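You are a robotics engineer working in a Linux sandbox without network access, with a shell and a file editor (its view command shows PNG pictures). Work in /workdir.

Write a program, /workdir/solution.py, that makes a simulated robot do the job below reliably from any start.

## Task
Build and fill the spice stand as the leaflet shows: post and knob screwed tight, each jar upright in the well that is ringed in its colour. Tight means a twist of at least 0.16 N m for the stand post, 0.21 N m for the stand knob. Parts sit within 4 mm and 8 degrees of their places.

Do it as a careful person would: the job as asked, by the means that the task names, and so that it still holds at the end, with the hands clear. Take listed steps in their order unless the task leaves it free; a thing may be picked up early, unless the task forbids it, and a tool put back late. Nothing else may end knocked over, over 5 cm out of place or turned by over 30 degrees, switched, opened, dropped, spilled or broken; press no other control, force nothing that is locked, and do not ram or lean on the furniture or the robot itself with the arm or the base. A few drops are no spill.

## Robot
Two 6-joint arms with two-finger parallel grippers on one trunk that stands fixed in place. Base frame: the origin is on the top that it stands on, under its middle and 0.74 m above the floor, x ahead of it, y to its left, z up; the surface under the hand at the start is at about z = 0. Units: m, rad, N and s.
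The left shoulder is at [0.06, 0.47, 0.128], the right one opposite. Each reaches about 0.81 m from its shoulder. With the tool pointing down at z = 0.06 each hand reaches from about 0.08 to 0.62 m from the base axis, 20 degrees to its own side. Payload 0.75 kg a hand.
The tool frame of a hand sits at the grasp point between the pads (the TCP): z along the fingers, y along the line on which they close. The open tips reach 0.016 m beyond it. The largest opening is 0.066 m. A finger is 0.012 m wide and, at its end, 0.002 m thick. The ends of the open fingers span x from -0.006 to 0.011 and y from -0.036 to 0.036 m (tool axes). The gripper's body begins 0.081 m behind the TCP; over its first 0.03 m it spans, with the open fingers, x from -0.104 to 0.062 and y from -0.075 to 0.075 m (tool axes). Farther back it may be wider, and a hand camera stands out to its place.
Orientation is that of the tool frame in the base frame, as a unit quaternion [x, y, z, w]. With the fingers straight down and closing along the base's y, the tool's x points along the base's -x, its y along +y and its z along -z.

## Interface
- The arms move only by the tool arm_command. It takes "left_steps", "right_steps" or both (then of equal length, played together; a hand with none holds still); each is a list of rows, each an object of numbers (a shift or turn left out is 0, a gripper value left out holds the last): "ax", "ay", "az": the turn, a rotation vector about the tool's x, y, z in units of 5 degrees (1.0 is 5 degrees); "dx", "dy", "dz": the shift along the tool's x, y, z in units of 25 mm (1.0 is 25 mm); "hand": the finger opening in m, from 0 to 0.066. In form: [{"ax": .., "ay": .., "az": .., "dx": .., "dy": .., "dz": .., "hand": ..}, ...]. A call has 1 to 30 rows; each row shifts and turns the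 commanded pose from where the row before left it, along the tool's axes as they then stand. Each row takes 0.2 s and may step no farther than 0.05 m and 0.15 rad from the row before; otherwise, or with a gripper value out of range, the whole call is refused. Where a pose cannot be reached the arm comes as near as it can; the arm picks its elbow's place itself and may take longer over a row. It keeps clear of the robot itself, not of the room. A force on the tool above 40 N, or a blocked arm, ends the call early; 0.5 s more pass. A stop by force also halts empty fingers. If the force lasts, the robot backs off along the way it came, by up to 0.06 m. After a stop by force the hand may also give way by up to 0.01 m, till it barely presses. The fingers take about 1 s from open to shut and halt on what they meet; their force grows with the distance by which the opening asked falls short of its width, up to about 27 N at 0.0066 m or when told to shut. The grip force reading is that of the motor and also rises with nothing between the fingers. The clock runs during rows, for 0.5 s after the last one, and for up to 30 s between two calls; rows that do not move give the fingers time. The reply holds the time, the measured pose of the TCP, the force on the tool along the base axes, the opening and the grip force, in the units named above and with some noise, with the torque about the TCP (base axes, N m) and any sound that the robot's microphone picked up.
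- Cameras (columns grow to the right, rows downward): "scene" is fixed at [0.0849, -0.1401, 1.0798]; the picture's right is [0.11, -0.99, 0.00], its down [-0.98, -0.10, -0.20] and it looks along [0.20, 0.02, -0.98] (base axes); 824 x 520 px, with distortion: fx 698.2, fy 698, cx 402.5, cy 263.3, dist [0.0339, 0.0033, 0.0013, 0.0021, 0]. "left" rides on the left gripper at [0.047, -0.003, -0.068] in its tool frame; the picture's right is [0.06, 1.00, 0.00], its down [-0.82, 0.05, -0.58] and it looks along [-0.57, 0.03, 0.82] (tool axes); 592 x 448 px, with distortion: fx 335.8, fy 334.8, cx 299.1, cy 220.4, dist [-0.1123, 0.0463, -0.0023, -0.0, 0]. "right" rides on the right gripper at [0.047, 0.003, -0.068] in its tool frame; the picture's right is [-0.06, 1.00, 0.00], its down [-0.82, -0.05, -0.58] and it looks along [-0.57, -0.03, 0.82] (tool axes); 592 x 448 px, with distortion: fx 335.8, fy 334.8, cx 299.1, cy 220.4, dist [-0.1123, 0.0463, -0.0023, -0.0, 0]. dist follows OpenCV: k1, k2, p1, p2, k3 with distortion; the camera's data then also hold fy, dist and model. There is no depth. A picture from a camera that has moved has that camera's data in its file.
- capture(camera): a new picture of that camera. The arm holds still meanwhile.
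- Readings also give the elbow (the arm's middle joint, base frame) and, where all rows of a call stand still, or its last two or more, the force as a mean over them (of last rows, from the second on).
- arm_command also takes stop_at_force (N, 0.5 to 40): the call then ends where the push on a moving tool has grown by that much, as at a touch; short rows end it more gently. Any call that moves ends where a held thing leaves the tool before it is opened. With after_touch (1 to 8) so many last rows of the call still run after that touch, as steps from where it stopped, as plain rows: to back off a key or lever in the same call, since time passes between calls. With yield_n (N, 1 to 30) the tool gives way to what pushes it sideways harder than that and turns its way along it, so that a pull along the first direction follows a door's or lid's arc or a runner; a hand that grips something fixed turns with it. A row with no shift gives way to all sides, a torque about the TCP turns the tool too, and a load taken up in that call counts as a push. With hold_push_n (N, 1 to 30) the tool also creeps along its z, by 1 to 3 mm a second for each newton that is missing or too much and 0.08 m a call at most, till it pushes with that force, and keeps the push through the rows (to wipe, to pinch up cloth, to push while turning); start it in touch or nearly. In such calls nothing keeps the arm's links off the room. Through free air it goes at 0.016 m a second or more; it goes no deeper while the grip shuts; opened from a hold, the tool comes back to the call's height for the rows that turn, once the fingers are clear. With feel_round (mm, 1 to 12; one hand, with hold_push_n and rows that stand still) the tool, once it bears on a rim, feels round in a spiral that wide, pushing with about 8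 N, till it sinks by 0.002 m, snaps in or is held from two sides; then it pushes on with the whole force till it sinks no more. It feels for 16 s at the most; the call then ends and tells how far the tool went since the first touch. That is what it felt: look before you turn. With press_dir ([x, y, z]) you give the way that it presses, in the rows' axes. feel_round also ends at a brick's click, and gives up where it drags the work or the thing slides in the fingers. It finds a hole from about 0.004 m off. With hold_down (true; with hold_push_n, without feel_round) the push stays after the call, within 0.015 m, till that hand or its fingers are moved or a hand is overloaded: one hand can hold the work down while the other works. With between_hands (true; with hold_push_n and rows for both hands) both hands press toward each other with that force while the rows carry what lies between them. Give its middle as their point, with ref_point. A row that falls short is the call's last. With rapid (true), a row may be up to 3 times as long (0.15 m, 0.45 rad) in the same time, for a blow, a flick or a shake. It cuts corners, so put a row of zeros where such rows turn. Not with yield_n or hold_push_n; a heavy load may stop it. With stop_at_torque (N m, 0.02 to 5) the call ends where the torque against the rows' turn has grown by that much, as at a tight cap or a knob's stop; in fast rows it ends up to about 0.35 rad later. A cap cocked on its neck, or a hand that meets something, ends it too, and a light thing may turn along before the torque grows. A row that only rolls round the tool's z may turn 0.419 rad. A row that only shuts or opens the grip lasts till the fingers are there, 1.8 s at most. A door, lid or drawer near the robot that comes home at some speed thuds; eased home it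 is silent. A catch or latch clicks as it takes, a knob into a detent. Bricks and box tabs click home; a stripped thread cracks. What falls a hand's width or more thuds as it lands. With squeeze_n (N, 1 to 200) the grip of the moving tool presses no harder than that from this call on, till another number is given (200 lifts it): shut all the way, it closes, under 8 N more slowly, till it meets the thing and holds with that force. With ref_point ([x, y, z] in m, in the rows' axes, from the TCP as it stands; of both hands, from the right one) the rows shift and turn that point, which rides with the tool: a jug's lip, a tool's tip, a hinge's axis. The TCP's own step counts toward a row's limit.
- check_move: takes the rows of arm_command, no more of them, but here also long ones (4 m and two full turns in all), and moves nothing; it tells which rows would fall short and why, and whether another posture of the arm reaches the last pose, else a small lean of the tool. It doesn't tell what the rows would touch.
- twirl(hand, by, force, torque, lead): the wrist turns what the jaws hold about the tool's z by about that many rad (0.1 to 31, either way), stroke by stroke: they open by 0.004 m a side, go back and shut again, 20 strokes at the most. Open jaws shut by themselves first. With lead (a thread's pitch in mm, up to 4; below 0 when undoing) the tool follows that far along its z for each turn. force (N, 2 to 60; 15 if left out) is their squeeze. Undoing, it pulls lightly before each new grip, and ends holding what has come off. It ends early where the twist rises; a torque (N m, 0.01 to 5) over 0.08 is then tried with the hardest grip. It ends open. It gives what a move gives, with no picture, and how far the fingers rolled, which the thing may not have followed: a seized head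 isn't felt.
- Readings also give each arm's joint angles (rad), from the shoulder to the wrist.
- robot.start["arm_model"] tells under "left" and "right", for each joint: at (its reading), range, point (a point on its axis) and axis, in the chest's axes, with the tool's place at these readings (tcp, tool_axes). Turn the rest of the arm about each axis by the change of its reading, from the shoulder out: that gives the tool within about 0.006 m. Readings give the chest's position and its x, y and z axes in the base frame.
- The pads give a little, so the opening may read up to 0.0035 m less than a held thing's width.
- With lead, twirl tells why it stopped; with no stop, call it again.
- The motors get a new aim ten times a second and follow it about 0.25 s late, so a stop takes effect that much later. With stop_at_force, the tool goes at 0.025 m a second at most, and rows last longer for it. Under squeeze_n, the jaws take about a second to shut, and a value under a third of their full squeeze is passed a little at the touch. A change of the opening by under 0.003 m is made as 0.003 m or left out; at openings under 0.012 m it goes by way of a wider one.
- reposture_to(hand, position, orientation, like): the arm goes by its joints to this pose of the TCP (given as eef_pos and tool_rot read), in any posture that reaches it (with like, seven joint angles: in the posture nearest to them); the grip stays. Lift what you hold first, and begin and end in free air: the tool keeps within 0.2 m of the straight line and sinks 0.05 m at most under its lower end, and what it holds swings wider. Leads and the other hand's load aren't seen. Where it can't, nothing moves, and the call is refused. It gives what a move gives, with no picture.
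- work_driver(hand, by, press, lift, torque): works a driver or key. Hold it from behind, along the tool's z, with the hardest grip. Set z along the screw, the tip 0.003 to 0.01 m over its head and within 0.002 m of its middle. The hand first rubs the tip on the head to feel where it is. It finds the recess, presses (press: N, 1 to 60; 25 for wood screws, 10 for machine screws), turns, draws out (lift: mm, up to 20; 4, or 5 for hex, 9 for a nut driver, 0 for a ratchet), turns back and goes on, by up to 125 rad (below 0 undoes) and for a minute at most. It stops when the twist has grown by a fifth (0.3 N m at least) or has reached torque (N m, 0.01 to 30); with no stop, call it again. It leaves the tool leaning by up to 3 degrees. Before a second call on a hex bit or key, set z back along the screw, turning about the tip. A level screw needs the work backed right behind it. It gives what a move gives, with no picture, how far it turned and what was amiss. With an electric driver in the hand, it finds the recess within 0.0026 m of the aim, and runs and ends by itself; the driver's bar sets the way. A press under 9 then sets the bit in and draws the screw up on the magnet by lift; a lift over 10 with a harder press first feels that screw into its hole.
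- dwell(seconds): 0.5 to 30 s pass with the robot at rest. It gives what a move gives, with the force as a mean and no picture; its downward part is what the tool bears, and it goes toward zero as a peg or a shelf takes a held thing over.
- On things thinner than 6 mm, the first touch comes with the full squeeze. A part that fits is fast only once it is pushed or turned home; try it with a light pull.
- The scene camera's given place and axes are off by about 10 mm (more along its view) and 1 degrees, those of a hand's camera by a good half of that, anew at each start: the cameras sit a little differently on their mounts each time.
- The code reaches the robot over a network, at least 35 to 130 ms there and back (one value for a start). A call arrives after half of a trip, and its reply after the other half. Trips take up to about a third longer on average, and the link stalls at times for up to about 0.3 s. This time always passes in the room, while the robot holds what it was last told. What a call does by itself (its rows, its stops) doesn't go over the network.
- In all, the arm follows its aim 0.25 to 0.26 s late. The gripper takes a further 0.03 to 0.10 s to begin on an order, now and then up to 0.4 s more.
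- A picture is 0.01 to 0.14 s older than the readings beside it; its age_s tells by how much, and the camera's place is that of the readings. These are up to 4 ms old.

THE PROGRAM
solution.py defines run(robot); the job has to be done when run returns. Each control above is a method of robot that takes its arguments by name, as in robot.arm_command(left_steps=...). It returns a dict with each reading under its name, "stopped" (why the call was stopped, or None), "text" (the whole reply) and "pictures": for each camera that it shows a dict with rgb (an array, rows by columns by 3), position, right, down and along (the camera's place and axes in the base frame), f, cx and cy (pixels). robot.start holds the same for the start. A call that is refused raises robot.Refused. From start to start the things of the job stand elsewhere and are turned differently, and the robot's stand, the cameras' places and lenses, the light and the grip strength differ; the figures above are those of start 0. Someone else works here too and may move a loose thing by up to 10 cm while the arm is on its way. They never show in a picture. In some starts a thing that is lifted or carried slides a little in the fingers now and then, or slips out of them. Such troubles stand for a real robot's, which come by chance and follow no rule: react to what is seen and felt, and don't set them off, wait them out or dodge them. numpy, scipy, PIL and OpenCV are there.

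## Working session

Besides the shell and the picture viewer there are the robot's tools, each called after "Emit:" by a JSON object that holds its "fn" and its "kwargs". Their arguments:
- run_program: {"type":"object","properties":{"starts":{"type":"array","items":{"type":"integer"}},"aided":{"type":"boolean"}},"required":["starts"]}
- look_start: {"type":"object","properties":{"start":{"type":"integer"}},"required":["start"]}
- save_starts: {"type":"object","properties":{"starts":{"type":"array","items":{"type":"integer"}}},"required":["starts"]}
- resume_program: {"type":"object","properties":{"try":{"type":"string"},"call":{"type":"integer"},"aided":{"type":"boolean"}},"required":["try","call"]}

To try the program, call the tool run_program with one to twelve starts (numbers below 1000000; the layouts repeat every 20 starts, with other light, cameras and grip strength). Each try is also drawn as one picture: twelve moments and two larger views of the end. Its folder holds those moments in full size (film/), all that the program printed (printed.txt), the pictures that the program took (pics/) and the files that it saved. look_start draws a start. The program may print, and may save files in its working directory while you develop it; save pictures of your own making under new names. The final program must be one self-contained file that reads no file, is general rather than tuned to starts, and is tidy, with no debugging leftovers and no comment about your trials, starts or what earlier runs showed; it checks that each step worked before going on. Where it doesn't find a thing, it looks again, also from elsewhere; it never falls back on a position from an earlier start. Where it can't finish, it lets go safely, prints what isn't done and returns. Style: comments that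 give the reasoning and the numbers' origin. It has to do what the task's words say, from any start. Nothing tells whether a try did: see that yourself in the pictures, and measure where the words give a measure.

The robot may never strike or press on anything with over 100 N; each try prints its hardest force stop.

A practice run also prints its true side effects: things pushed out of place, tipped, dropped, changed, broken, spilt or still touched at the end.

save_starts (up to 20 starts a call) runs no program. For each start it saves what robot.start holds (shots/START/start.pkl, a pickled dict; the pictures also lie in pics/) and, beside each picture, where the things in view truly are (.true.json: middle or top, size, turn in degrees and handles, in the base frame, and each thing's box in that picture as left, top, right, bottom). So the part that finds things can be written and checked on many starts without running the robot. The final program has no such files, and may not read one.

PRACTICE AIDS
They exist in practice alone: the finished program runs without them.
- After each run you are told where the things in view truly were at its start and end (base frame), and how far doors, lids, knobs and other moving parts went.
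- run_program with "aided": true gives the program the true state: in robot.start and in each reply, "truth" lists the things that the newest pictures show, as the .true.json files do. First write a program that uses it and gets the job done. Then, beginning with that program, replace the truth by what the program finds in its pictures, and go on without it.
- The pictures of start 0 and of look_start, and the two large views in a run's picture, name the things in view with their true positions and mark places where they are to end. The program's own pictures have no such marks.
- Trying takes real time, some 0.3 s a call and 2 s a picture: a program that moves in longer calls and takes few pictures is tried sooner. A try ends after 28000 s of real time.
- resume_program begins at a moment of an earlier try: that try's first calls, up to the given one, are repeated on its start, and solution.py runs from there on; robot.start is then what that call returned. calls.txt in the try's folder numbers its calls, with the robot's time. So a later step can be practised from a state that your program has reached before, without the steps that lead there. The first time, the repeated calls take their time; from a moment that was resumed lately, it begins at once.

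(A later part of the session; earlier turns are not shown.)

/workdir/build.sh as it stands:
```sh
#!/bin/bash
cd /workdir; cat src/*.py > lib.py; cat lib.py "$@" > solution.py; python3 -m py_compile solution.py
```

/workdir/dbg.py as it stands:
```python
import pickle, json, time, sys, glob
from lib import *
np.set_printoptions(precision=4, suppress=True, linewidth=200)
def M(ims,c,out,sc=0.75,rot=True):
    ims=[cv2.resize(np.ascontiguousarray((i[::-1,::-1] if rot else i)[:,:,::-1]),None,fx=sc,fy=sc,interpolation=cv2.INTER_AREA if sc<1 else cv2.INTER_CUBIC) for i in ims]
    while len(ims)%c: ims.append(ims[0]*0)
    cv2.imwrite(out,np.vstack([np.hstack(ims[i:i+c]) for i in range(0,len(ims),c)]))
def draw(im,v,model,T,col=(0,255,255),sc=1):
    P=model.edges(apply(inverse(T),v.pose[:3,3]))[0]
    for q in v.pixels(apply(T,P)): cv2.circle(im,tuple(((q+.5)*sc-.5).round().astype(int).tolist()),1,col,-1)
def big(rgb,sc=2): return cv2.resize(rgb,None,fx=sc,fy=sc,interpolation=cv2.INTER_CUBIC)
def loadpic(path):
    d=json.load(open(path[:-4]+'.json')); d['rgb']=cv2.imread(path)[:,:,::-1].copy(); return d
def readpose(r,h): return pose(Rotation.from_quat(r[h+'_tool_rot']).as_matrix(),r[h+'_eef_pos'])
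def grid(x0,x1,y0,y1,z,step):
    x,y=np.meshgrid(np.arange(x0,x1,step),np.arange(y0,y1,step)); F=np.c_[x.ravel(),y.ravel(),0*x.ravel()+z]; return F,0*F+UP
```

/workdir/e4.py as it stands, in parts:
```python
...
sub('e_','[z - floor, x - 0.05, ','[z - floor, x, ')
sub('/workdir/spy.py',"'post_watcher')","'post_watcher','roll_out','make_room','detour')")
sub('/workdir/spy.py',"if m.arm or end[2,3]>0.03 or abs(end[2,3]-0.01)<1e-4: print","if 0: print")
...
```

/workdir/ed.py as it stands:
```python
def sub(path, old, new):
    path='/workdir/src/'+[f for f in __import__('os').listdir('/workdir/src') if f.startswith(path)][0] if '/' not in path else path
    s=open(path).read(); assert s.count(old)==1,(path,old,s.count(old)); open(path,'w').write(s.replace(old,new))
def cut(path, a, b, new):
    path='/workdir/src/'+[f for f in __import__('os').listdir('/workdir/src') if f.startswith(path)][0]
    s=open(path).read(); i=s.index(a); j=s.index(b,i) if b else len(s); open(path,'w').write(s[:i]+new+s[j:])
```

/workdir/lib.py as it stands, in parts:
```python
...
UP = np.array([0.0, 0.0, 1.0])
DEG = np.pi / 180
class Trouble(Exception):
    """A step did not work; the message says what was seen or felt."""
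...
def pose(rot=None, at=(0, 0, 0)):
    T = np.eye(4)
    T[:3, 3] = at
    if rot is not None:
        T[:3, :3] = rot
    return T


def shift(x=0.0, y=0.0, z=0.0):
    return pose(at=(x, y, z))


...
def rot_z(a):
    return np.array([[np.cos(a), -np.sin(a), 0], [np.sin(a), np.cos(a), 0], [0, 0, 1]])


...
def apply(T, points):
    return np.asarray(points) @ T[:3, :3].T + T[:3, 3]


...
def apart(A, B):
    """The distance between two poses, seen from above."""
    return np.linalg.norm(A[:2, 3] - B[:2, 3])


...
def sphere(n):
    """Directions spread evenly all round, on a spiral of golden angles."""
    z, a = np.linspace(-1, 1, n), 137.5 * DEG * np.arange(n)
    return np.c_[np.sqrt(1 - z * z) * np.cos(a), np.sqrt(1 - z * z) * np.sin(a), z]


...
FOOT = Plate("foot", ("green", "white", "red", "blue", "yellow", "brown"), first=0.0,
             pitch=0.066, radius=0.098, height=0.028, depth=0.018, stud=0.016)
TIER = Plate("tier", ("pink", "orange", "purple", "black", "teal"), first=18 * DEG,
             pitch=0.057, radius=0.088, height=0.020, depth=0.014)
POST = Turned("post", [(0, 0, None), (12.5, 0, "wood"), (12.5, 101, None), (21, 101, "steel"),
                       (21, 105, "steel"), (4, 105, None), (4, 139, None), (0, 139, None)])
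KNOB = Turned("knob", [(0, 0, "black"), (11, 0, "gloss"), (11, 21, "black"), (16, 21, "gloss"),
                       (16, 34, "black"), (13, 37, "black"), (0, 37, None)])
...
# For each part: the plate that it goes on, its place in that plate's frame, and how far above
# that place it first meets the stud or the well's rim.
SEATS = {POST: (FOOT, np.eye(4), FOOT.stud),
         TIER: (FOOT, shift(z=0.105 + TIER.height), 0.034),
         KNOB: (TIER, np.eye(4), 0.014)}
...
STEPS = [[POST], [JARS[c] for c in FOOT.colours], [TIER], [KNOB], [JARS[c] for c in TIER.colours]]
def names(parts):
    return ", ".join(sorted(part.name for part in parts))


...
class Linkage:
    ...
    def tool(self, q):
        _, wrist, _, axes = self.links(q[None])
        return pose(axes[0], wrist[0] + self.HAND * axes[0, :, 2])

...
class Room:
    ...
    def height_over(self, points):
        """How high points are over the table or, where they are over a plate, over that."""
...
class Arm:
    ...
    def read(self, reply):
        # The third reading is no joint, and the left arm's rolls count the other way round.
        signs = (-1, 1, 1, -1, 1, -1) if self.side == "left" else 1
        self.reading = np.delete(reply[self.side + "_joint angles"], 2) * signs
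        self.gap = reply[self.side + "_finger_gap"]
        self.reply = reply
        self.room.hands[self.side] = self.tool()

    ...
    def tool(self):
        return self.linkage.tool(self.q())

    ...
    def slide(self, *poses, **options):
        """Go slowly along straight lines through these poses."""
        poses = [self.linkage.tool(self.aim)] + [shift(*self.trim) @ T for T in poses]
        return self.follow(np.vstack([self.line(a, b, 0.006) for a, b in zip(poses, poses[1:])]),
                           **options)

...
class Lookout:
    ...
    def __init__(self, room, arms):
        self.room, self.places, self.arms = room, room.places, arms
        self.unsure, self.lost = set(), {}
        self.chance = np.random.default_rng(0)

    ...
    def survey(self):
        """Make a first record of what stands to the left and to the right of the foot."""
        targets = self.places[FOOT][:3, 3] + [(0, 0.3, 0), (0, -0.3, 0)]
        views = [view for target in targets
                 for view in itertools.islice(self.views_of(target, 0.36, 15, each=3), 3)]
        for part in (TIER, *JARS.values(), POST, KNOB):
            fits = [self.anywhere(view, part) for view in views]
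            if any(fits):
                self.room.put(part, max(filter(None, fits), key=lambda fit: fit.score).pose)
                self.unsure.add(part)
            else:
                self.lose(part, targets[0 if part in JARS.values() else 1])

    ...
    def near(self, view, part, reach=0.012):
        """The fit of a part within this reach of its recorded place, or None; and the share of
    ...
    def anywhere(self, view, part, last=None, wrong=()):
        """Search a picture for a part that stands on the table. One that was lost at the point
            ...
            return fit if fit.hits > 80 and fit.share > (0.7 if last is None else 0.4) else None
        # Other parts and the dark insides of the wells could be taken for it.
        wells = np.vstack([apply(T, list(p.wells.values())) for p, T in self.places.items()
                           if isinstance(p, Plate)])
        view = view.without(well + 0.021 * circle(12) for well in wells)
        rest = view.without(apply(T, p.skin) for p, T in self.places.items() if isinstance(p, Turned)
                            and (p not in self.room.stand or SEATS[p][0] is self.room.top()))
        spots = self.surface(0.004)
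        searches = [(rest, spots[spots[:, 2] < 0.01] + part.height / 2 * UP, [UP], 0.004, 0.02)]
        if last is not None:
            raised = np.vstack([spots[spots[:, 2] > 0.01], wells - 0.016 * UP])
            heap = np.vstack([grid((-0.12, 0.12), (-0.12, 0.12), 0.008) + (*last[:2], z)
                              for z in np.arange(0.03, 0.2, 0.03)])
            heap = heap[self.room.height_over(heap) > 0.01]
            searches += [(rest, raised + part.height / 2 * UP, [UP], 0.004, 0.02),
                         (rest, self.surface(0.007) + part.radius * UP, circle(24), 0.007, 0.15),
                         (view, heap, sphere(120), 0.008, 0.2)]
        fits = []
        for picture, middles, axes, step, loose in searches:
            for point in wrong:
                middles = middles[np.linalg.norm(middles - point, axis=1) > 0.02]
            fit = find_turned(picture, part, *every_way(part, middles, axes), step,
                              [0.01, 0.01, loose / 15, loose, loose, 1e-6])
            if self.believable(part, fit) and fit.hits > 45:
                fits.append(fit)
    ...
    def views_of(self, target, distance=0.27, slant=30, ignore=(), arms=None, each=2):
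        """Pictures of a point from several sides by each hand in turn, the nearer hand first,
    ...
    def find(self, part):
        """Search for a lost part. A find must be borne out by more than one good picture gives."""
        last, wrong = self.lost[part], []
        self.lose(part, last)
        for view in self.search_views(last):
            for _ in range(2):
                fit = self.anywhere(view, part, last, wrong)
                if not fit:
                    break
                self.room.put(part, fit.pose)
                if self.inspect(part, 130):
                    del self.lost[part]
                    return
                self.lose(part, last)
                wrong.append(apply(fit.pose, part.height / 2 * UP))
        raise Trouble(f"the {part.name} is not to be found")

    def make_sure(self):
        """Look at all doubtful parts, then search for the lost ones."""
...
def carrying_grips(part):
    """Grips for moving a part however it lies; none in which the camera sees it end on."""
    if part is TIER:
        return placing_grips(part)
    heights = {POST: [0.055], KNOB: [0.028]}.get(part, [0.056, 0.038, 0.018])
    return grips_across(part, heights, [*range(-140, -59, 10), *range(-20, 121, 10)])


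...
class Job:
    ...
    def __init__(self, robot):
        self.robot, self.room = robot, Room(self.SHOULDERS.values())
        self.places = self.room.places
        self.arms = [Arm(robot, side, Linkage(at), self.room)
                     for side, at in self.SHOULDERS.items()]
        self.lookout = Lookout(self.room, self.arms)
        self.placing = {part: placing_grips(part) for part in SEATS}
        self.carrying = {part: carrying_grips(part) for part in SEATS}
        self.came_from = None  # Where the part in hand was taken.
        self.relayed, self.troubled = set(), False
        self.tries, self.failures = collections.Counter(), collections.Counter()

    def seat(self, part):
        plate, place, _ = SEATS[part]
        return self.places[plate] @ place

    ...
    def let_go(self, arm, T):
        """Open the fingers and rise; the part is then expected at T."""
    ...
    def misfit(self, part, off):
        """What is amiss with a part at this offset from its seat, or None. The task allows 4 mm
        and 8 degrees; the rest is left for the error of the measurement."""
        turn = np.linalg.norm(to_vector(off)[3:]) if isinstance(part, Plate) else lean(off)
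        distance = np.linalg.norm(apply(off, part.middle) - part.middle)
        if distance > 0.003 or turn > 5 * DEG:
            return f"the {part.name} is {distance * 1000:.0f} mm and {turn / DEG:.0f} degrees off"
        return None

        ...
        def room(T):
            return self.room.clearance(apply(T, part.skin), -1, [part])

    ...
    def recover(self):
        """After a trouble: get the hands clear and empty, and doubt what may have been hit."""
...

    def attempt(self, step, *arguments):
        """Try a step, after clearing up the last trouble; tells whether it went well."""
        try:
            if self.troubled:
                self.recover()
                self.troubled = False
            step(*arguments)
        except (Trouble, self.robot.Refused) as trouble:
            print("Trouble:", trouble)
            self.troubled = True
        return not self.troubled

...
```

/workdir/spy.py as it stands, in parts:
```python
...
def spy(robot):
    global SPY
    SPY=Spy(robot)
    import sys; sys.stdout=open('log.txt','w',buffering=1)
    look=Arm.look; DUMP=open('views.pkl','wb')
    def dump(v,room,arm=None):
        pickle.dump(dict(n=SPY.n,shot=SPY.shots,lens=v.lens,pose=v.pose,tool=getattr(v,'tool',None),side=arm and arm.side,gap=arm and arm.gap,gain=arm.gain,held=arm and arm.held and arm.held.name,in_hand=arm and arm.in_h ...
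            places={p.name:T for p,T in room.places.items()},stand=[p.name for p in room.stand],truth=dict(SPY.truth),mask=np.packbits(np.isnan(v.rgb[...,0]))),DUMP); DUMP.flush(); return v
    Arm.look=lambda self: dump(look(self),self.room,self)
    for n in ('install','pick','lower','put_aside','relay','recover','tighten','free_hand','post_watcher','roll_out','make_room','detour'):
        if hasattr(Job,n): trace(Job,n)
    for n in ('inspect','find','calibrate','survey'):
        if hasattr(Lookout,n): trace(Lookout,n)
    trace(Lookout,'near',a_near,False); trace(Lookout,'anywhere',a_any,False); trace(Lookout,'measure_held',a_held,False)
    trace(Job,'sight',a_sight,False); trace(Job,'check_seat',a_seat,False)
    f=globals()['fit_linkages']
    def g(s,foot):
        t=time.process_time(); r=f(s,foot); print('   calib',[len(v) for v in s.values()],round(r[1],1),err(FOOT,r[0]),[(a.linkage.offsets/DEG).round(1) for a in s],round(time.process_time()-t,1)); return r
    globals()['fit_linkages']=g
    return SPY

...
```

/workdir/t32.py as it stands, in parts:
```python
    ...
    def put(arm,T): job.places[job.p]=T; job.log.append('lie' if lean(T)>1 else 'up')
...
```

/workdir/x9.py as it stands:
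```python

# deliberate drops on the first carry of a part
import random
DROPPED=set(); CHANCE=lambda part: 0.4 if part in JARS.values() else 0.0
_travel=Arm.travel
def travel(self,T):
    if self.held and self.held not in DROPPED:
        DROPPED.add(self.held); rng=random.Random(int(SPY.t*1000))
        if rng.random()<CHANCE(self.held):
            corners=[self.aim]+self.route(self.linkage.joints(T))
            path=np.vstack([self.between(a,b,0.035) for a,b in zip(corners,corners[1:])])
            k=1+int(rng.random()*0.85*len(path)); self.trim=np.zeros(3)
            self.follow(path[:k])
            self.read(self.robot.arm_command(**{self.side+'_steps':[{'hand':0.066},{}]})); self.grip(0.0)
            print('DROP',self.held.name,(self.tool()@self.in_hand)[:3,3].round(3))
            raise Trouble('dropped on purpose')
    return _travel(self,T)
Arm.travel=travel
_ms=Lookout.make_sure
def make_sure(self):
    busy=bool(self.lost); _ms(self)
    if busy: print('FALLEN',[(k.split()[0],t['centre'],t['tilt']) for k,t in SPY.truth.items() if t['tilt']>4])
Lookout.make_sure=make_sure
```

View /workdir/v.png

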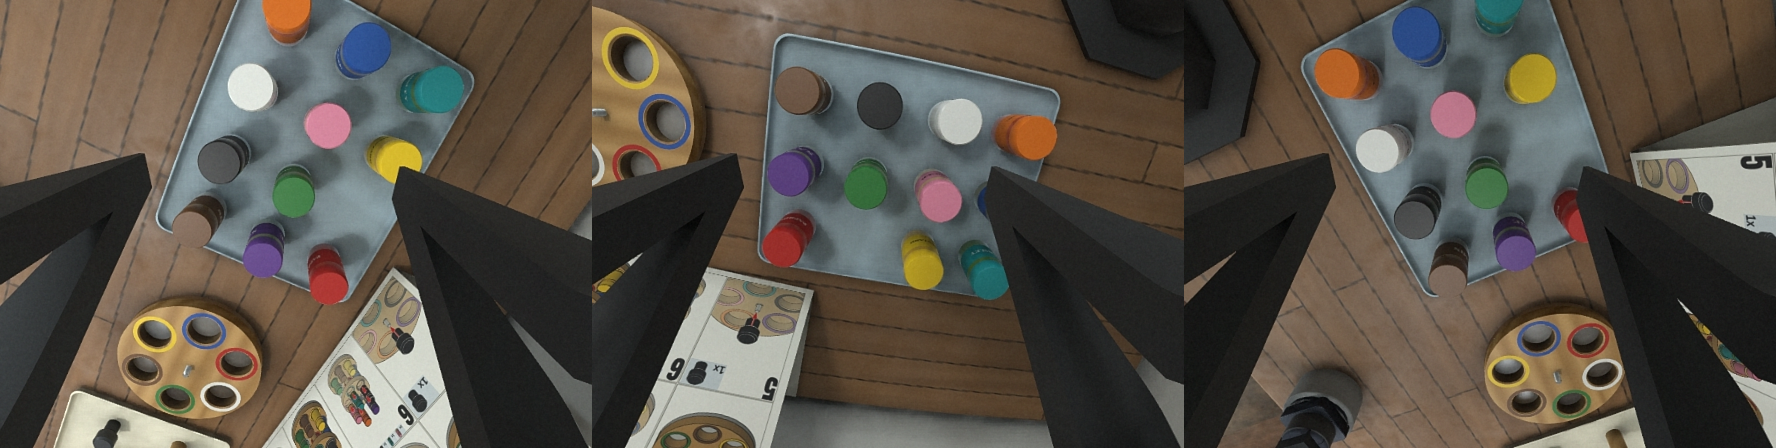

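```bash
cd /workdir; cat ed.py; cat t32.py; cat > e5.py <<'E'
from ed import *
sub('b_','''         TIER: (FOOT, shift(z=0.105 + TIER.height), 0.034),''','''         TIER: (FOOT, pose(rot_z(2 * DEG), (0.105 + TIER.height) * UP), 0.034),''')
sub('b_','''# that place it first meets the stud or the well's rim.
''','''# that place it first meets the stud or the well's rim. The tier is set on 2 degrees early, as
# the knob's last twist drags it clockwise by 0 to 4.
''')
sub('g_','''            fits = [self.anywhere(view, part) for view in views]
            if any(fits):
                self.room.put(part, max(filter(None, fits), key=lambda fit: fit.score).pose)
''','''            fits = list(filter(None, (self.anywhere(view, part) for view in views)))
            if fits:
                # A sheen can give a lid another colour in one picture, so the pictures vote.
                best = max(fits, key=lambda fit: fit.score + sum(
                    other.score for other in fits if apart(other.pose, fit.pose) < 0.02))
                self.room.put(part, best.pose)
''')
sub('g_','''        self.unsure, self.lost = set(), {}
''','''        self.unsure, self.lost, self.vain_searches = set(), {}, collections.Counter()
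''')
sub('g_','''                wrong.append(apply(fit.pose, part.height / 2 * UP))
''','''                wrong.append(apply(fit.pose, part.height / 2 * UP))
        self.vain_searches[part] += 1
        self.unsure |= set(self.places) - self.room.stand  # It may have been taken for another.
''')
sub('i_','''        if distance > 0.003 or turn > 5 * DEG:''','''        if distance > 0.003 or turn > 4.5 * DEG:''')
cut('i_','''    def attempt(self''',None,'''    def look_over(self, jars):
        """Each jar of a filled plate must show in its well once more, or it is done again."""
        middle = np.mean([apply(self.places[jar], jar.middle) for jar in jars], axis=0)
        for view in self.lookout.views_of(middle, ignore=self.room.stand):
            jars = {jar for jar in jars if not self.lookout.near(view, jar)[0]}
            if not jars:
                return
        self.room.stand -= jars
        self.lookout.unsure |= jars
        raise Trouble("no longer seen in place: " + names(jars))

    def set_down_anyhow(self, arm):
        """Lower the held part where it is till it rests on something, and let go."""
        drop = self.room.height_over(apply(arm.tool() @ arm.in_hand, arm.held.skin)).min()
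        arm.slide(shift(z=-drop) @ arm.tool(), stop_at_force=15)
        self.let_go(arm, arm.tool() @ arm.in_hand)

    def attempt(self, step, *arguments):
        """Try a step, after clearing up the last trouble; tells whether it went well."""
        try:
            if self.troubled:
                self.recover()
                self.troubled = False
            step(*arguments)
        except Exception as trouble:  # Whatever it is, the hands must not stay as they are.
            print("Trouble:", trouble)
            self.troubled = True
        return not self.troubled

    def complete(self, step):
        """Do one step of the leaflet; tells whether it is done. Wells far from the jars' side are
        filled first, and a jar that gives trouble waits till the others have made room."""
        tries, failures = collections.Counter(), collections.Counter()
        while not self.room.stand.issuperset(step):
            part = min(set(step) - self.room.stand,
                       key=lambda part: (failures[part] // 3, self.seat(part)[1, 3]))
            if tries[part] == 16 or 3 in self.lookout.vain_searches.values():
                return False
            tries[part] += 1
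            failures[part] += not self.attempt(self.install, part)
            if len(step) > 1 and self.room.stand.issuperset(step):
                self.attempt(self.look_over, step)
        return True

    def clear_hands(self):
        """End with both hands empty and away from the work."""
        for _ in range(4):
            if self.attempt(self.lookout.make_way):
                return
            for arm in self.arms:
                if arm.held:
                    self.troubled = False
                    self.attempt(self.set_down_anyhow, arm)

    def work(self):
        if any(self.attempt(self.lookout.prepare) for _ in range(4)):
            for step in STEPS:
                if not self.complete(step):
                    break
        self.clear_hands()
        undone = set(SEATS) - self.room.stand
        print("Not in place: " + names(undone) if undone else "The stand is built and filled.")


def run(robot):
    Job(robot).work()
''')
sub('i_','''        self.tries, self.failures = collections.Counter(), collections.Counter()
''','')
E
python3 e5.py && python3 - <<'E'
import re
s=open('/workdir/spy.py').read()
s=s.replace("'make_room','detour')","'make_room','detour','look_over','set_down_anyhow')")
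s+='''
_print=print
def print(*a,**k):
    _print(*a,**k)
    if a and a[0]=="Trouble:" and not isinstance(a[1],Trouble): traceback.print_exc(file=__import__('sys').stdout)
'''
open('/workdir/spy.py','w').write(s)
E
./build.sh spy.py
```

```text
def sub(path, old, new):
    path='/workdir/src/'+[f for f in __import__('os').listdir('/workdir/src') if f.startswith(path)][0] if '/' not in path else path
    s=open(path).read(); assert s.count(old)==1,(path,old,s.count(old)); open(path,'w').write(s.replace(old,new))
def cut(path, a, b, new):
    path='/workdir/src/'+[f for f in __import__('os').listdir('/workdir/src') if f.startswith(path)][0]
    s=open(path).read(); i=s.index(a); j=s.index(b,i) if b else len(s); open(path,'w').write(s[:i]+new+s[j:])
# offline: can a fallen part be brought home? args: kind n
from t14 import *
import lib
rng=np.random.default_rng(int(sys.argv[3]) if len(sys.argv)>3 else 0)
def trays(s):
    out=[]
    for t in json.load(open(f'shots/{s}/pics/000_scene.true.json'))['things']:
        if 'tray' in t['name']: out.append((pose(rot_z(t['yaw']*DEG),t['centre']),np.array(t['size'][:2])/2))
    return out
def inside(TR,P,m):
    r=np.zeros(len(P),int)
    for T,h in TR:
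        d=(abs(apply(inverse(T),P)[:,:2])-h).max(axis=1); r[d<-m-0.008]=1; r[(d>=-m-0.008)&(d<m)]=2
    return r
def stub(job,TR):
    def spare_spots(part,radius,views):
        spots = lib.grid((0.16, 0.45), (-0.4, 0.4), 0.01) + 0.002 * UP
        room = job.room.clearance(spots[:, None] + 0.015 * UP, -1, [part]) - radius
        spots = spots[(inside(TR,spots,radius+0.014)<2) & (room > 0.025)]
        spots = spots[np.argsort(np.max([np.linalg.norm(spots - arm.linkage.shoulder, axis=1) for arm in job.arms], axis=0))]
        while len(spots):
            yield spots[0]
            spots = spots[np.linalg.norm(spots - spots[0], axis=1) > 0.03]
    job.spare_spots=spare_spots; job.log=[]
    job.lookout.make_way=lambda *a:None; job.lookout.make_sure=lambda:None; job.lookout.table_views=lambda:[]
    job.approach=lambda arm,part,grip: job.log.append('rake')
    for a in job.arms: a.slide=a.rise=lambda *a,**k:None
    def pick(arm,part,grip): job.log.append(f"{part.name[:4]} {arm.side[0]}{np.degrees(np.arctan2(grip.in_hand[0,2],-grip.in_hand[2,2])):.0f}"); job.p=part
    def put(arm,T): job.places[job.p]=T; job.log.append('lie' if lean(T)>1 else 'up')
    job.pick=pick; job.put_aside=put
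    class Done(Exception): pass
    def lower(*a): raise Done
    job.lower=lower; job.post_watcher=lambda a:a; job.Done=Done
kind=sys.argv[1]; res=collections.Counter()
for k in range(int(sys.argv[2])):
    s=int(rng.integers(20)); job=setup(s); TR=trays(s); stub(job,TR); P=job.places
    steps={'post':0,'knob':8,'flip':8}.get(kind,int(rng.choice([1,2,3,4,5,6,9,10,11,12,13])))
    for i in range(steps): job.accept(job.next_part())
    p=job.next_part()
    if p not in P: continue
    a=P[p][:3,3]; b=P[FOOT][:3,3]
    for i in range(1000):
        c=a+rng.uniform(0,1.1)*(b-a)+rng.normal(size=3)*0.05; on=np.linalg.norm((c-b)[:2])<0.09
        if on and steps>7: continue
        c[2]=0.028 if on else 0.003
        T=resting(p,c,rng.uniform(0,6.28))
        if kind=='flip': T=pose(rot_y(np.pi),c+0.037*UP)
        if job.room.clearance(apply(T,p.skin)[None],-1,[p])[0]>-0.0005 and inside(TR,c[None],0.02)[0]<2: break
    P[p]=T; t=time.time(); ok='fail'
    for i in range(7):
        try: job.install(p)
        except job.Done: ok='ok'; break
        except Trouble as e: break
    res[('foot' if on else 'near' if np.linalg.norm((c-b)[:2])<0.16 else 'free',ok)]+=1
    print(s,steps,p.name,c.round(3),f'r {np.linalg.norm((c-b)[:2]):.3f} dir {np.degrees(wrap(bearing(T[:3,2])-bearing(c-b))):.0f}',ok,job.log,round(time.time()-t),flush=True)
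print(sorted(res.items()))
```

```bash
cd /workdir; cat >> t14.py <<'E'
def _next(self):
    for step in STEPS:
        left=[p for p in step if p not in self.room.stand]
        if left: return min(left,key=lambda p:self.seat(p)[1,3])
Job.next_part=_next
E
(timeout 280 python3 t32.py post 25 > tmp/post.txt 2>&1 &) ; timeout 280 python3 t32.py knob 20 > tmp/knob.txt 2>&1; timeout 200 python3 t32.py flip 10 > tmp/flip.txt 2>&1; cut -c1-170 tmp/post.txt tmp/knob.txt tmp/flip.txt
```

```text
17 0 post [ 0.39  -0.258  0.003] r 0.154 dir 39 ok ['post r-60', 'up', 'post r0'] 1
10 0 post [ 0.325 -0.185  0.028] r 0.074 dir 46 ok ['post r-40', 'up', 'post r0'] 0
0 0 post [ 0.432 -0.259  0.003] r 0.178 dir -63 ok ['post r-50', 'up', 'post r0'] 0
10 0 post [ 0.302 -0.179  0.028] r 0.073 dir 14 ok ['post r-50', 'up', 'post r0'] 1
16 0 post [ 0.282 -0.041  0.028] r 0.058 dir -89 ok ['post l60', 'up', 'post r0'] 1
11 0 post [ 0.393 -0.265  0.003] r 0.164 dir -146 ok ['post r-60', 'up', 'post r0'] 1
19 0 post [ 0.332 -0.016  0.028] r 0.004 dir 71 ok ['post r-60', 'up', 'post r0'] 1
0 0 post [ 0.282 -0.121  0.028] r 0.051 dir 73 ok ['post r-40', 'up', 'post r0'] 0
19 0 post [ 0.361 -0.186  0.003] r 0.176 dir -95 ok ['post r-50', 'up', 'post r0'] 1
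17 0 post [ 0.436 -0.275  0.003] r 0.189 dir -146 ok ['post r-60', 'up', 'post r0'] 1
17 0 post [ 0.369 -0.285  0.003] r 0.174 dir 11 ok ['post r-50', 'up', 'post r0'] 1
1 0 post [ 0.378 -0.188  0.028] r 0.089 dir 44 ok ['post r-60', 'up', 'post r0'] 1
12 0 post [ 0.351 -0.096  0.028] r 0.025 dir -102 ok ['post r-70', 'up', 'post r0'] 1
2 0 post [ 0.408 -0.239  0.003] r 0.148 dir -48 ok ['post r-50', 'up', 'post r0'] 1
12 0 post [ 0.312 -0.258  0.003] r 0.147 dir -108 ok ['post r120', 'lie', 'post r-70', 'up', 'post r0'] 2
6 0 post [ 0.313 -0.125  0.028] r 0.023 dir 97 ok ['post r-70', 'up', 'post r0'] 0
12 0 post [ 0.285 -0.112  0.028] r 0.047 dir -114 ok ['post l-50', 'up', 'post r0'] 1
5 0 post [ 0.358 -0.103  0.028] r 0.027 dir -110 ok ['post r60', 'up', 'post r0'] 1
12 0 post [ 0.366 -0.258  0.003] r 0.150 dir 137 ok ['post r-60', 'up', 'post r0'] 1
13 0 post [ 0.372 -0.086  0.028] r 0.035 dir -128 ok ['post r-50', 'up', 'post r0'] 0
15 0 post [ 0.264 -0.127  0.028] r 0.070 dir 49 ok ['post r60', 'up', 'post r0'] 1
11 0 post [ 0.27  -0.143  0.028] r 0.069 dir -27 ok ['post r-60', 'up', 'post r0'] 1
11 0 post [ 0.476 -0.256  0.003] r 0.204 dir -39 ok ['post r-50', 'up', 'post r0'] 1
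18 0 post [ 0.355 -0.235  0.003] r 0.125 dir -73 ok ['rake', 'post r60', 'up', 'post r0'] 1
5 0 post [ 0.185 -0.193  0.003] r 0.168 dir 27 ok ['post r-70', 'up', 'post r0'] 1
[(('foot', 'ok'), 13), (('free', 'ok'), 7), (('near', 'ok'), 5)]
17 8 knob [ 0.314 -0.272  0.003] r 0.160 dir 67 ok ['knob r-50', 'up', 'knob r0'] 2
10 8 knob [ 0.363 -0.336  0.003] r 0.226 dir -56 ok ['knob r-50', 'up', 'knob r0'] 2
15 8 knob [ 0.35  -0.265  0.003] r 0.154 dir 39 ok ['knob r-50', 'up', 'knob r0'] 2
1 8 knob [ 0.309 -0.23   0.003] r 0.120 dir -176 ok ['knob r130', 'lie', 'knob r-60', 'up', 'knob r0'] 9
15 8 knob [ 0.19  -0.222  0.003] r 0.179 dir -59 ok ['knob r-90', 'lie', 'knob r-50', 'up', 'knob r0'] 7
9 8 knob [ 0.342 -0.27   0.003] r 0.158 dir -101 ok ['knob r130', 'lie', 'knob r-60', 'up', 'knob r0'] 8
6 8 knob [ 0.241 -0.243  0.003] r 0.160 dir -14 ok ['knob r70', 'lie', 'knob r-50', 'up', 'knob r0'] 8
10 8 knob [ 0.233 -0.26   0.003] r 0.178 dir 169 ok ['knob r-110', 'lie', 'knob r-60', 'up', 'knob r0'] 8
15 8 knob [ 0.285 -0.23   0.003] r 0.127 dir -144 ok ['rake', 'knob r110', 'lie', 'knob r-50', 'up', 'knob r0'] 11
9 8 knob [ 0.194 -0.128  0.003] r 0.139 dir -40 ok ['knob r-90', 'lie', 'knob r-50', 'up', 'knob r0'] 6
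0 8 knob [ 0.312 -0.322  0.003] r 0.211 dir 99 ok ['knob r-50', 'up', 'knob r0'] 2
2 8 knob [ 0.251 -0.295  0.003] r 0.200 dir 93 ok ['knob r-60', 'up', 'knob r0'] 2
15 8 knob [ 0.374 -0.242  0.003] r 0.137 dir -47 ok ['knob r-50', 'up', 'knob r0'] 1
0 8 knob [ 0.291 -0.299  0.003] r 0.191 dir -50 ok ['knob r90', 'lie', 'knob r-50', 'up', 'knob r0'] 11
14 8 knob [ 0.289 -0.294  0.003] r 0.187 dir -51 ok ['knob r90', 'lie', 'knob r-50', 'up', 'knob r0'] 14
8 8 knob [ 0.407 -0.205  0.003] r 0.119 dir 119 ok ['rake', 'rake', 'knob r130', 'lie', 'knob r-60', 'up', 'knob r0'] 11
7 8 knob [ 0.251 -0.348  0.003] r 0.249 dir 135 ok ['knob r-50', 'up', 'knob r0'] 2
10 8 knob [ 0.262 -0.363  0.003] r 0.260 dir -78 ok ['knob r90', 'lie', 'knob r-50', 'up', 'knob r0'] 16
10 8 knob [ 0.212 -0.318  0.003] r 0.238 dir 53 ok ['knob r-50', 'up', 'knob r0'] 3
8 8 knob [ 0.412 -0.292  0.003] r 0.197 dir 106 ok ['knob r-90', 'lie', 'knob r-50', 'up', 'knob r0'] 14
[(('free', 'ok'), 12), (('near', 'ok'), 8)]
17 8 knob [ 0.314 -0.272  0.003] r 0.160 dir 99 fail [] 1
10 8 knob [ 0.363 -0.336  0.003] r 0.226 dir 82 fail [] 1
15 8 knob [ 0.35  -0.265  0.003] r 0.154 dir 83 fail [] 1
1 8 knob [ 0.309 -0.23   0.003] r 0.120 dir 101 fail [] 1
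15 8 knob [ 0.19  -0.222  0.003] r 0.179 dir 142 fail [] 1
9 8 knob [ 0.279 -0.214  0.003] r 0.114 dir 117 fail [] 1
18 8 knob [ 0.356 -0.326  0.003] r 0.215 dir 84 fail [] 1
2 8 knob [ 0.231 -0.253  0.003] r 0.174 dir 126 fail [] 1
10 8 knob [ 0.233 -0.26   0.003] r 0.178 dir 124 fail [] 1
15 8 knob [ 0.285 -0.23   0.003] r 0.127 dir 112 fail [] 1
[(('free', 'fail'), 6), (('near', 'fail'), 4)]
```

```bash
cd /workdir; grep -l 'held thing left' runs/*/log.txt | while read f; do echo == $f; grep -B3 -A1 'held thing left' $f | cut -c1-120; done 2>/dev/null | head -90
```

```text
== runs/012_start0/log.txt
      56 near green jar shown 0.91 99 0.87 p0.55 err [ 3 -3  0] tilt 0.3/0
      56 near red jar shown 0.13 NONE
      62 near green jar shown 0.67 67 0.84 p0.40 err [ 3 -3  0] tilt 0.2/0
    call 64 arm_command ['stopped in row 9 (right hand): the held thing left the tool; the commanded pose is now the mea
Traceback (most recent call last):
== runs/017_start0/log.txt
      376 near knob shown 0.32 37 0.97 err [-4  1 -4] tilt 0.7/0
      379 near tier shown 0.64 141 0.94 err [-7 -3  0] tilt 0.2/0 yaw -69.5/-69.0
[381 t1043 cpu36] lower right left 
    call 382 arm_command t1045 ['stopped in row 4 (right hand): the held thing left the tool; the commanded pose is now 
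Trouble: the right arm was stopped on its way: stopped in row 4 (right hand): the held thing left the tool; the commande
[382 t1045 cpu36] recover
--
      484 near knob shown 0.41 42 0.81 err [-3  2 -5] tilt 1.0/0
      487 near tier shown 0.64 145 0.94 err [-7 -3  0] tilt 0.2/0 yaw -74.2/-73.0
[489 t1186 cpu42] lower right left 
    call 490 arm_command t1188 ['stopped in row 4 (right hand): the held thing left the tool; the commanded pose is now 
Trouble: the right arm was stopped on its way: stopped in row 4 (right hand): the held thing left the tool; the commande
[490 t1188 cpu42] recover
== runs/019_start7/log.txt
   grip t424 roll -2.800 lag 0.009 gap 0.0292 F [4.6, 4.0, 0.0] M [-0.12, 0.06, -0.04] at [ 332.9 -114.7  178.5] 
   turn t426 roll -1.201 lag 0.030 gap 0.0292 F [5.4, 3.8, -0.7] M [-0.14, 0.11, 0.12] at [ 332.9 -114.7  177.9] 
   turn t429 roll 0.422 lag 0.027 gap 0.027 F [9.0, -3.6, -0.3] M [0.11, -0.21, 0.21] at [ 342.4 -122.1  178.9] 
    call 288 arm_command t431 ['stopped in row 3 (right hand): the held thing left the tool; the commanded pose is now t
   turn t431 roll 1.504 lag 0.000 gap 0.0025 F [4.6, -4.0, -2.7] M [0.04, 0.08, 0.06] at [ 352.4 -134.6  187.3] stopped 
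   TRUE ('foot', [0.331, -0.125, 0.026], -95.0, 2) ('tier', [0.327, -0.12, 0.147], -96.0, 2) ('knob', [0.327, -0.12, 0.1
== runs/022_start108/log.txt
      251 near white jar shown 0.77 78 0.76 err [-3  4  2] tilt 0.5/0
      254 near white jar shown 1.00 113 0.90 err [-2  4  1] tilt 0.4/0
[256 t406 cpu27] put_aside left [0.19  0.    0.002]
    call 257 arm_command t408 ['stopped in row 2 (left hand): the held thing left the tool; the commanded pose is now th
Trouble: the left arm was stopped on its way: stopped in row 2 (left hand): the held thing left the tool; the commanded 
[257 t408 cpu27] recover
== runs/023_start106/log.txt
      308 near white jar shown 1.00 118 0.83 err [-3  3  1] tilt 0.4/0
      311 near white jar shown 1.00 126 0.96 err [-3  3  0] tilt 0.2/0
[313 t607 cpu70] lower right right 
    call 314 arm_command t610 ['stopped in row 10 (right hand): the held thing left the tool; the commanded pose is now 
Trouble: the right arm was stopped on its way: stopped in row 10 (right hand): the held thing left the tool; the command
[314 t610 cpu70] recover
== runs/023_start111/log.txt
      355 near teal jar shown 0.68 94 0.90 err [-2  0  1] tilt 0.1/0
      355 near pink jar shown 0.79 120 0.94 err [-2  1  1] tilt 0.2/0
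      358 near blue jar shown 1.00 140 0.92 err [-1  0  1] tilt 0.1/0
    call 360 arm_command t560 ['stopped in row 8 (left hand): the held thing left the tool; the commanded pose is now th
Trouble: the fingers stand 0 mm apart: they don't hold the blue jar
== runs/023_start113/log.txt
      561 near orange jar shown 0.00 NONE
      564 near teal jar shown 1.00 136 0.91 err [-2  6 -1] tilt 0.7/0
[566 t918 cpu58] lower left left 
    call 567 arm_command t924 ['stopped in row 5 (left hand): the held thing left the tool; the commanded pose is now th
Trouble: the left arm was stopped on its way: stopped in row 5 (left hand): the held thing left the tool; the commanded 
[567 t924 cpu62] recover
== runs/023_start115/log.txt
      625 near pink jar shown 0.90 124 0.91 err [-1  2  0] tilt 0.8/0
      627 near pink jar shown 1.00 143 0.92 err [-1  2  0] tilt 0.9/0
[629 t983 cpu72] put_aside left [0.24  0.08  0.002]
    call 630 arm_command t985 ['stopped in row 4 (left hand): the held thing left the tool; the commanded pose is now th
Trouble: the left arm was stopped on its way: stopped in row 4 (left hand): the held thing left the tool; the commanded 
[630 t985 cpu72] recover
== runs/025_start123/log.txt
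      704 near black jar shown 1.00 149 0.87 err [-9  6  1] tilt 0.5/0
      704 near purple jar shown 1.00 142 0.87 err [-8  8  2] tilt 0.2/0
      707 near black jar shown 1.00 140 0.92 err [-10   5   1] tilt 0.5/0
    call 709 arm_command t1146 ['stopped in row 8 (left hand): the held thing left the tool; the commanded pose is now t
Trouble: the fingers stand 0 mm apart: they don't hold the black jar
== runs/025_start125/log.txt
      250 near pink jar shown 1.00 140 0.86 err [ 0 -2  1] tilt 0.6/0
      250 near brown jar shown 1.00 152 0.86 err [ 2 -1  0] tilt 0.5/0
      253 near brown jar shown 1.00 148 0.95 err [ 2 -1  0] tilt 0.5/0
    call 255 arm_command t474 ['stopped in row 8 (right hand): the held thing left the tool; the commanded pose is now t
Trouble: the fingers stand 0 mm apart: they don't hold the brown jar
```

```bash
cd /workdir; cat > e6.py <<'E'
from ed import *
sub('h_','''    heights = {POST: [0.055], KNOB: [0.028]}.get(part, [0.056, 0.038, 0.018])''','''    heights = {POST: [0.055], KNOB: [0.028, 0.010]}.get(part, [0.056, 0.038, 0.018])''')
sub('g_','''        searches = [(rest, spots[spots[:, 2] < 0.01] + part.height / 2 * UP, [UP], 0.004, 0.02)]
''','''        low = spots[spots[:, 2] < 0.01] + part.height / 2 * UP
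        searches = [(rest, low, [UP], 0.004, 0.02)]
''')
sub('g_','''                         (view, heap, sphere(120), 0.008, 0.2)]''','''                         (rest, np.vstack([low, raised]), [-UP], 0.004, 0.02),
                         (view, heap, sphere(120), 0.008, 0.2)]''')
sub('g_','''            raised = np.vstack([spots[spots[:, 2] > 0.01], wells - 0.016 * UP])
''','''            raised = np.vstack([spots[spots[:, 2] > 0.01], wells - 0.016 * UP]) + part.height / 2 * UP
''')
sub('g_','''(rest, raised + part.height / 2 * UP, [UP], 0.004, 0.02),''','''(rest, raised, [UP], 0.004, 0.02),''')
E
python3 e6.py; ./build.sh spy.py; sed -i "s/if kind=='flip': T=pose(rot_y(np.pi),c+0.037\*UP)/if 'flip' in kind: T=pose(rot_y(np.pi),c+p.height*UP)/" t32.py
(timeout 280 python3 t32.py flipjar 14 > tmp/post.txt 2>&1 &) ; timeout 280 python3 t32.py flip 10 > tmp/flip.txt 2>&1; sleep 20; cut -c1-170 tmp/post.txt tmp/flip.txt
```

```text
17 10 teal jar [0.43  0.172 0.003] r 0.300 dir -72 ok ['teal l110', 'lie', 'teal l-70', 'up', 'teal r-20'] 18
10 9 pink jar [0.178 0.227 0.003] r 0.372 dir -114 ok ['pink l140', 'lie', 'pink l-40', 'up', 'pink r-20'] 10
1 12 black jar [0.28  0.056 0.003] r 0.176 dir -107 ok ['blac l140', 'lie', 'blac l-70', 'up', 'blac r-20'] 10
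8 6 blue jar [0.361 0.046 0.003] r 0.161 dir -80 ok ['blue r140', 'lie', 'blue l60', 'lie', 'blue l-70', 'up', 'blue l-30'] 30
14 9 pink jar [0.375 0.215 0.003] r 0.330 dir -83 ok ['pink l130', 'lie', 'pink l-70', 'up', 'pink r0'] 27
1 1 green jar [0.318 0.131 0.003] r 0.243 dir -93 ok ['gree r140', 'lie', 'gree r-70', 'up', 'gree r-20'] 10
12 2 brown jar [ 0.385 -0.081  0.028] r 0.062 dir -30 ok ['brow l-120', 'lie', 'brow r60', 'up', 'brow r-20'] 24
16 11 orange jar [0.348 0.109 0.003] r 0.122 dir -82 ok ['oran l-120', 'lie', 'oran l-70', 'up', 'oran l-30'] 12
17 8 knob [ 0.314 -0.272  0.003] r 0.160 dir 99 ok ['knob r120', 'lie', 'knob r-50', 'up', 'knob r0'] 12
10 8 knob [ 0.363 -0.336  0.003] r 0.226 dir 82 ok ['knob r120', 'lie', 'knob r-50', 'up', 'knob r0'] 15
15 8 knob [ 0.35  -0.265  0.003] r 0.154 dir 83 ok ['knob r120', 'lie', 'knob r-50', 'up', 'knob r0'] 12
1 8 knob [ 0.309 -0.23   0.003] r 0.120 dir 101 ok ['knob r120', 'lie', 'knob r-50', 'up', 'knob r0'] 12
15 8 knob [ 0.19  -0.222  0.003] r 0.179 dir 142 ok ['knob r120', 'lie', 'knob r-50', 'up', 'knob r0'] 11
9 8 knob [ 0.279 -0.214  0.003] r 0.114 dir 117 ok ['knob r130', 'lie', 'knob r-60', 'up', 'knob r0'] 16
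18 8 knob [ 0.356 -0.326  0.003] r 0.215 dir 84 ok ['knob r120', 'lie', 'knob r-50', 'up', 'knob r0'] 12
2 8 knob [ 0.231 -0.253  0.003] r 0.174 dir 126 ok ['knob r120', 'lie', 'knob r-50', 'up', 'knob r0'] 13
10 8 knob [ 0.233 -0.26   0.003] r 0.178 dir 124 ok ['knob r120', 'lie', 'knob r-50', 'up', 'knob r0'] 16
15 8 knob [ 0.285 -0.23   0.003] r 0.127 dir 112 ok ['knob r120', 'lie', 'knob r-50', 'up', 'knob r0'] 14
[(('free', 'ok'), 6), (('near', 'ok'), 4)]
```

```bash
cd /workdir; sed -e 's/^DROPPED=set(); CHANCE=.*/DROPPED=set(); CHANCE=lambda part: 1.0; STEPS[:]=[[POST],[TIER],[KNOB]]/' -e 's/k=1+int(rng.random()\*0.85\*len(path))/k=1+int(rng.random()*min(5,len(path)))/' x9.py > x10.py; ./build.sh spy.py x10.py
```

```text
(no output)
```

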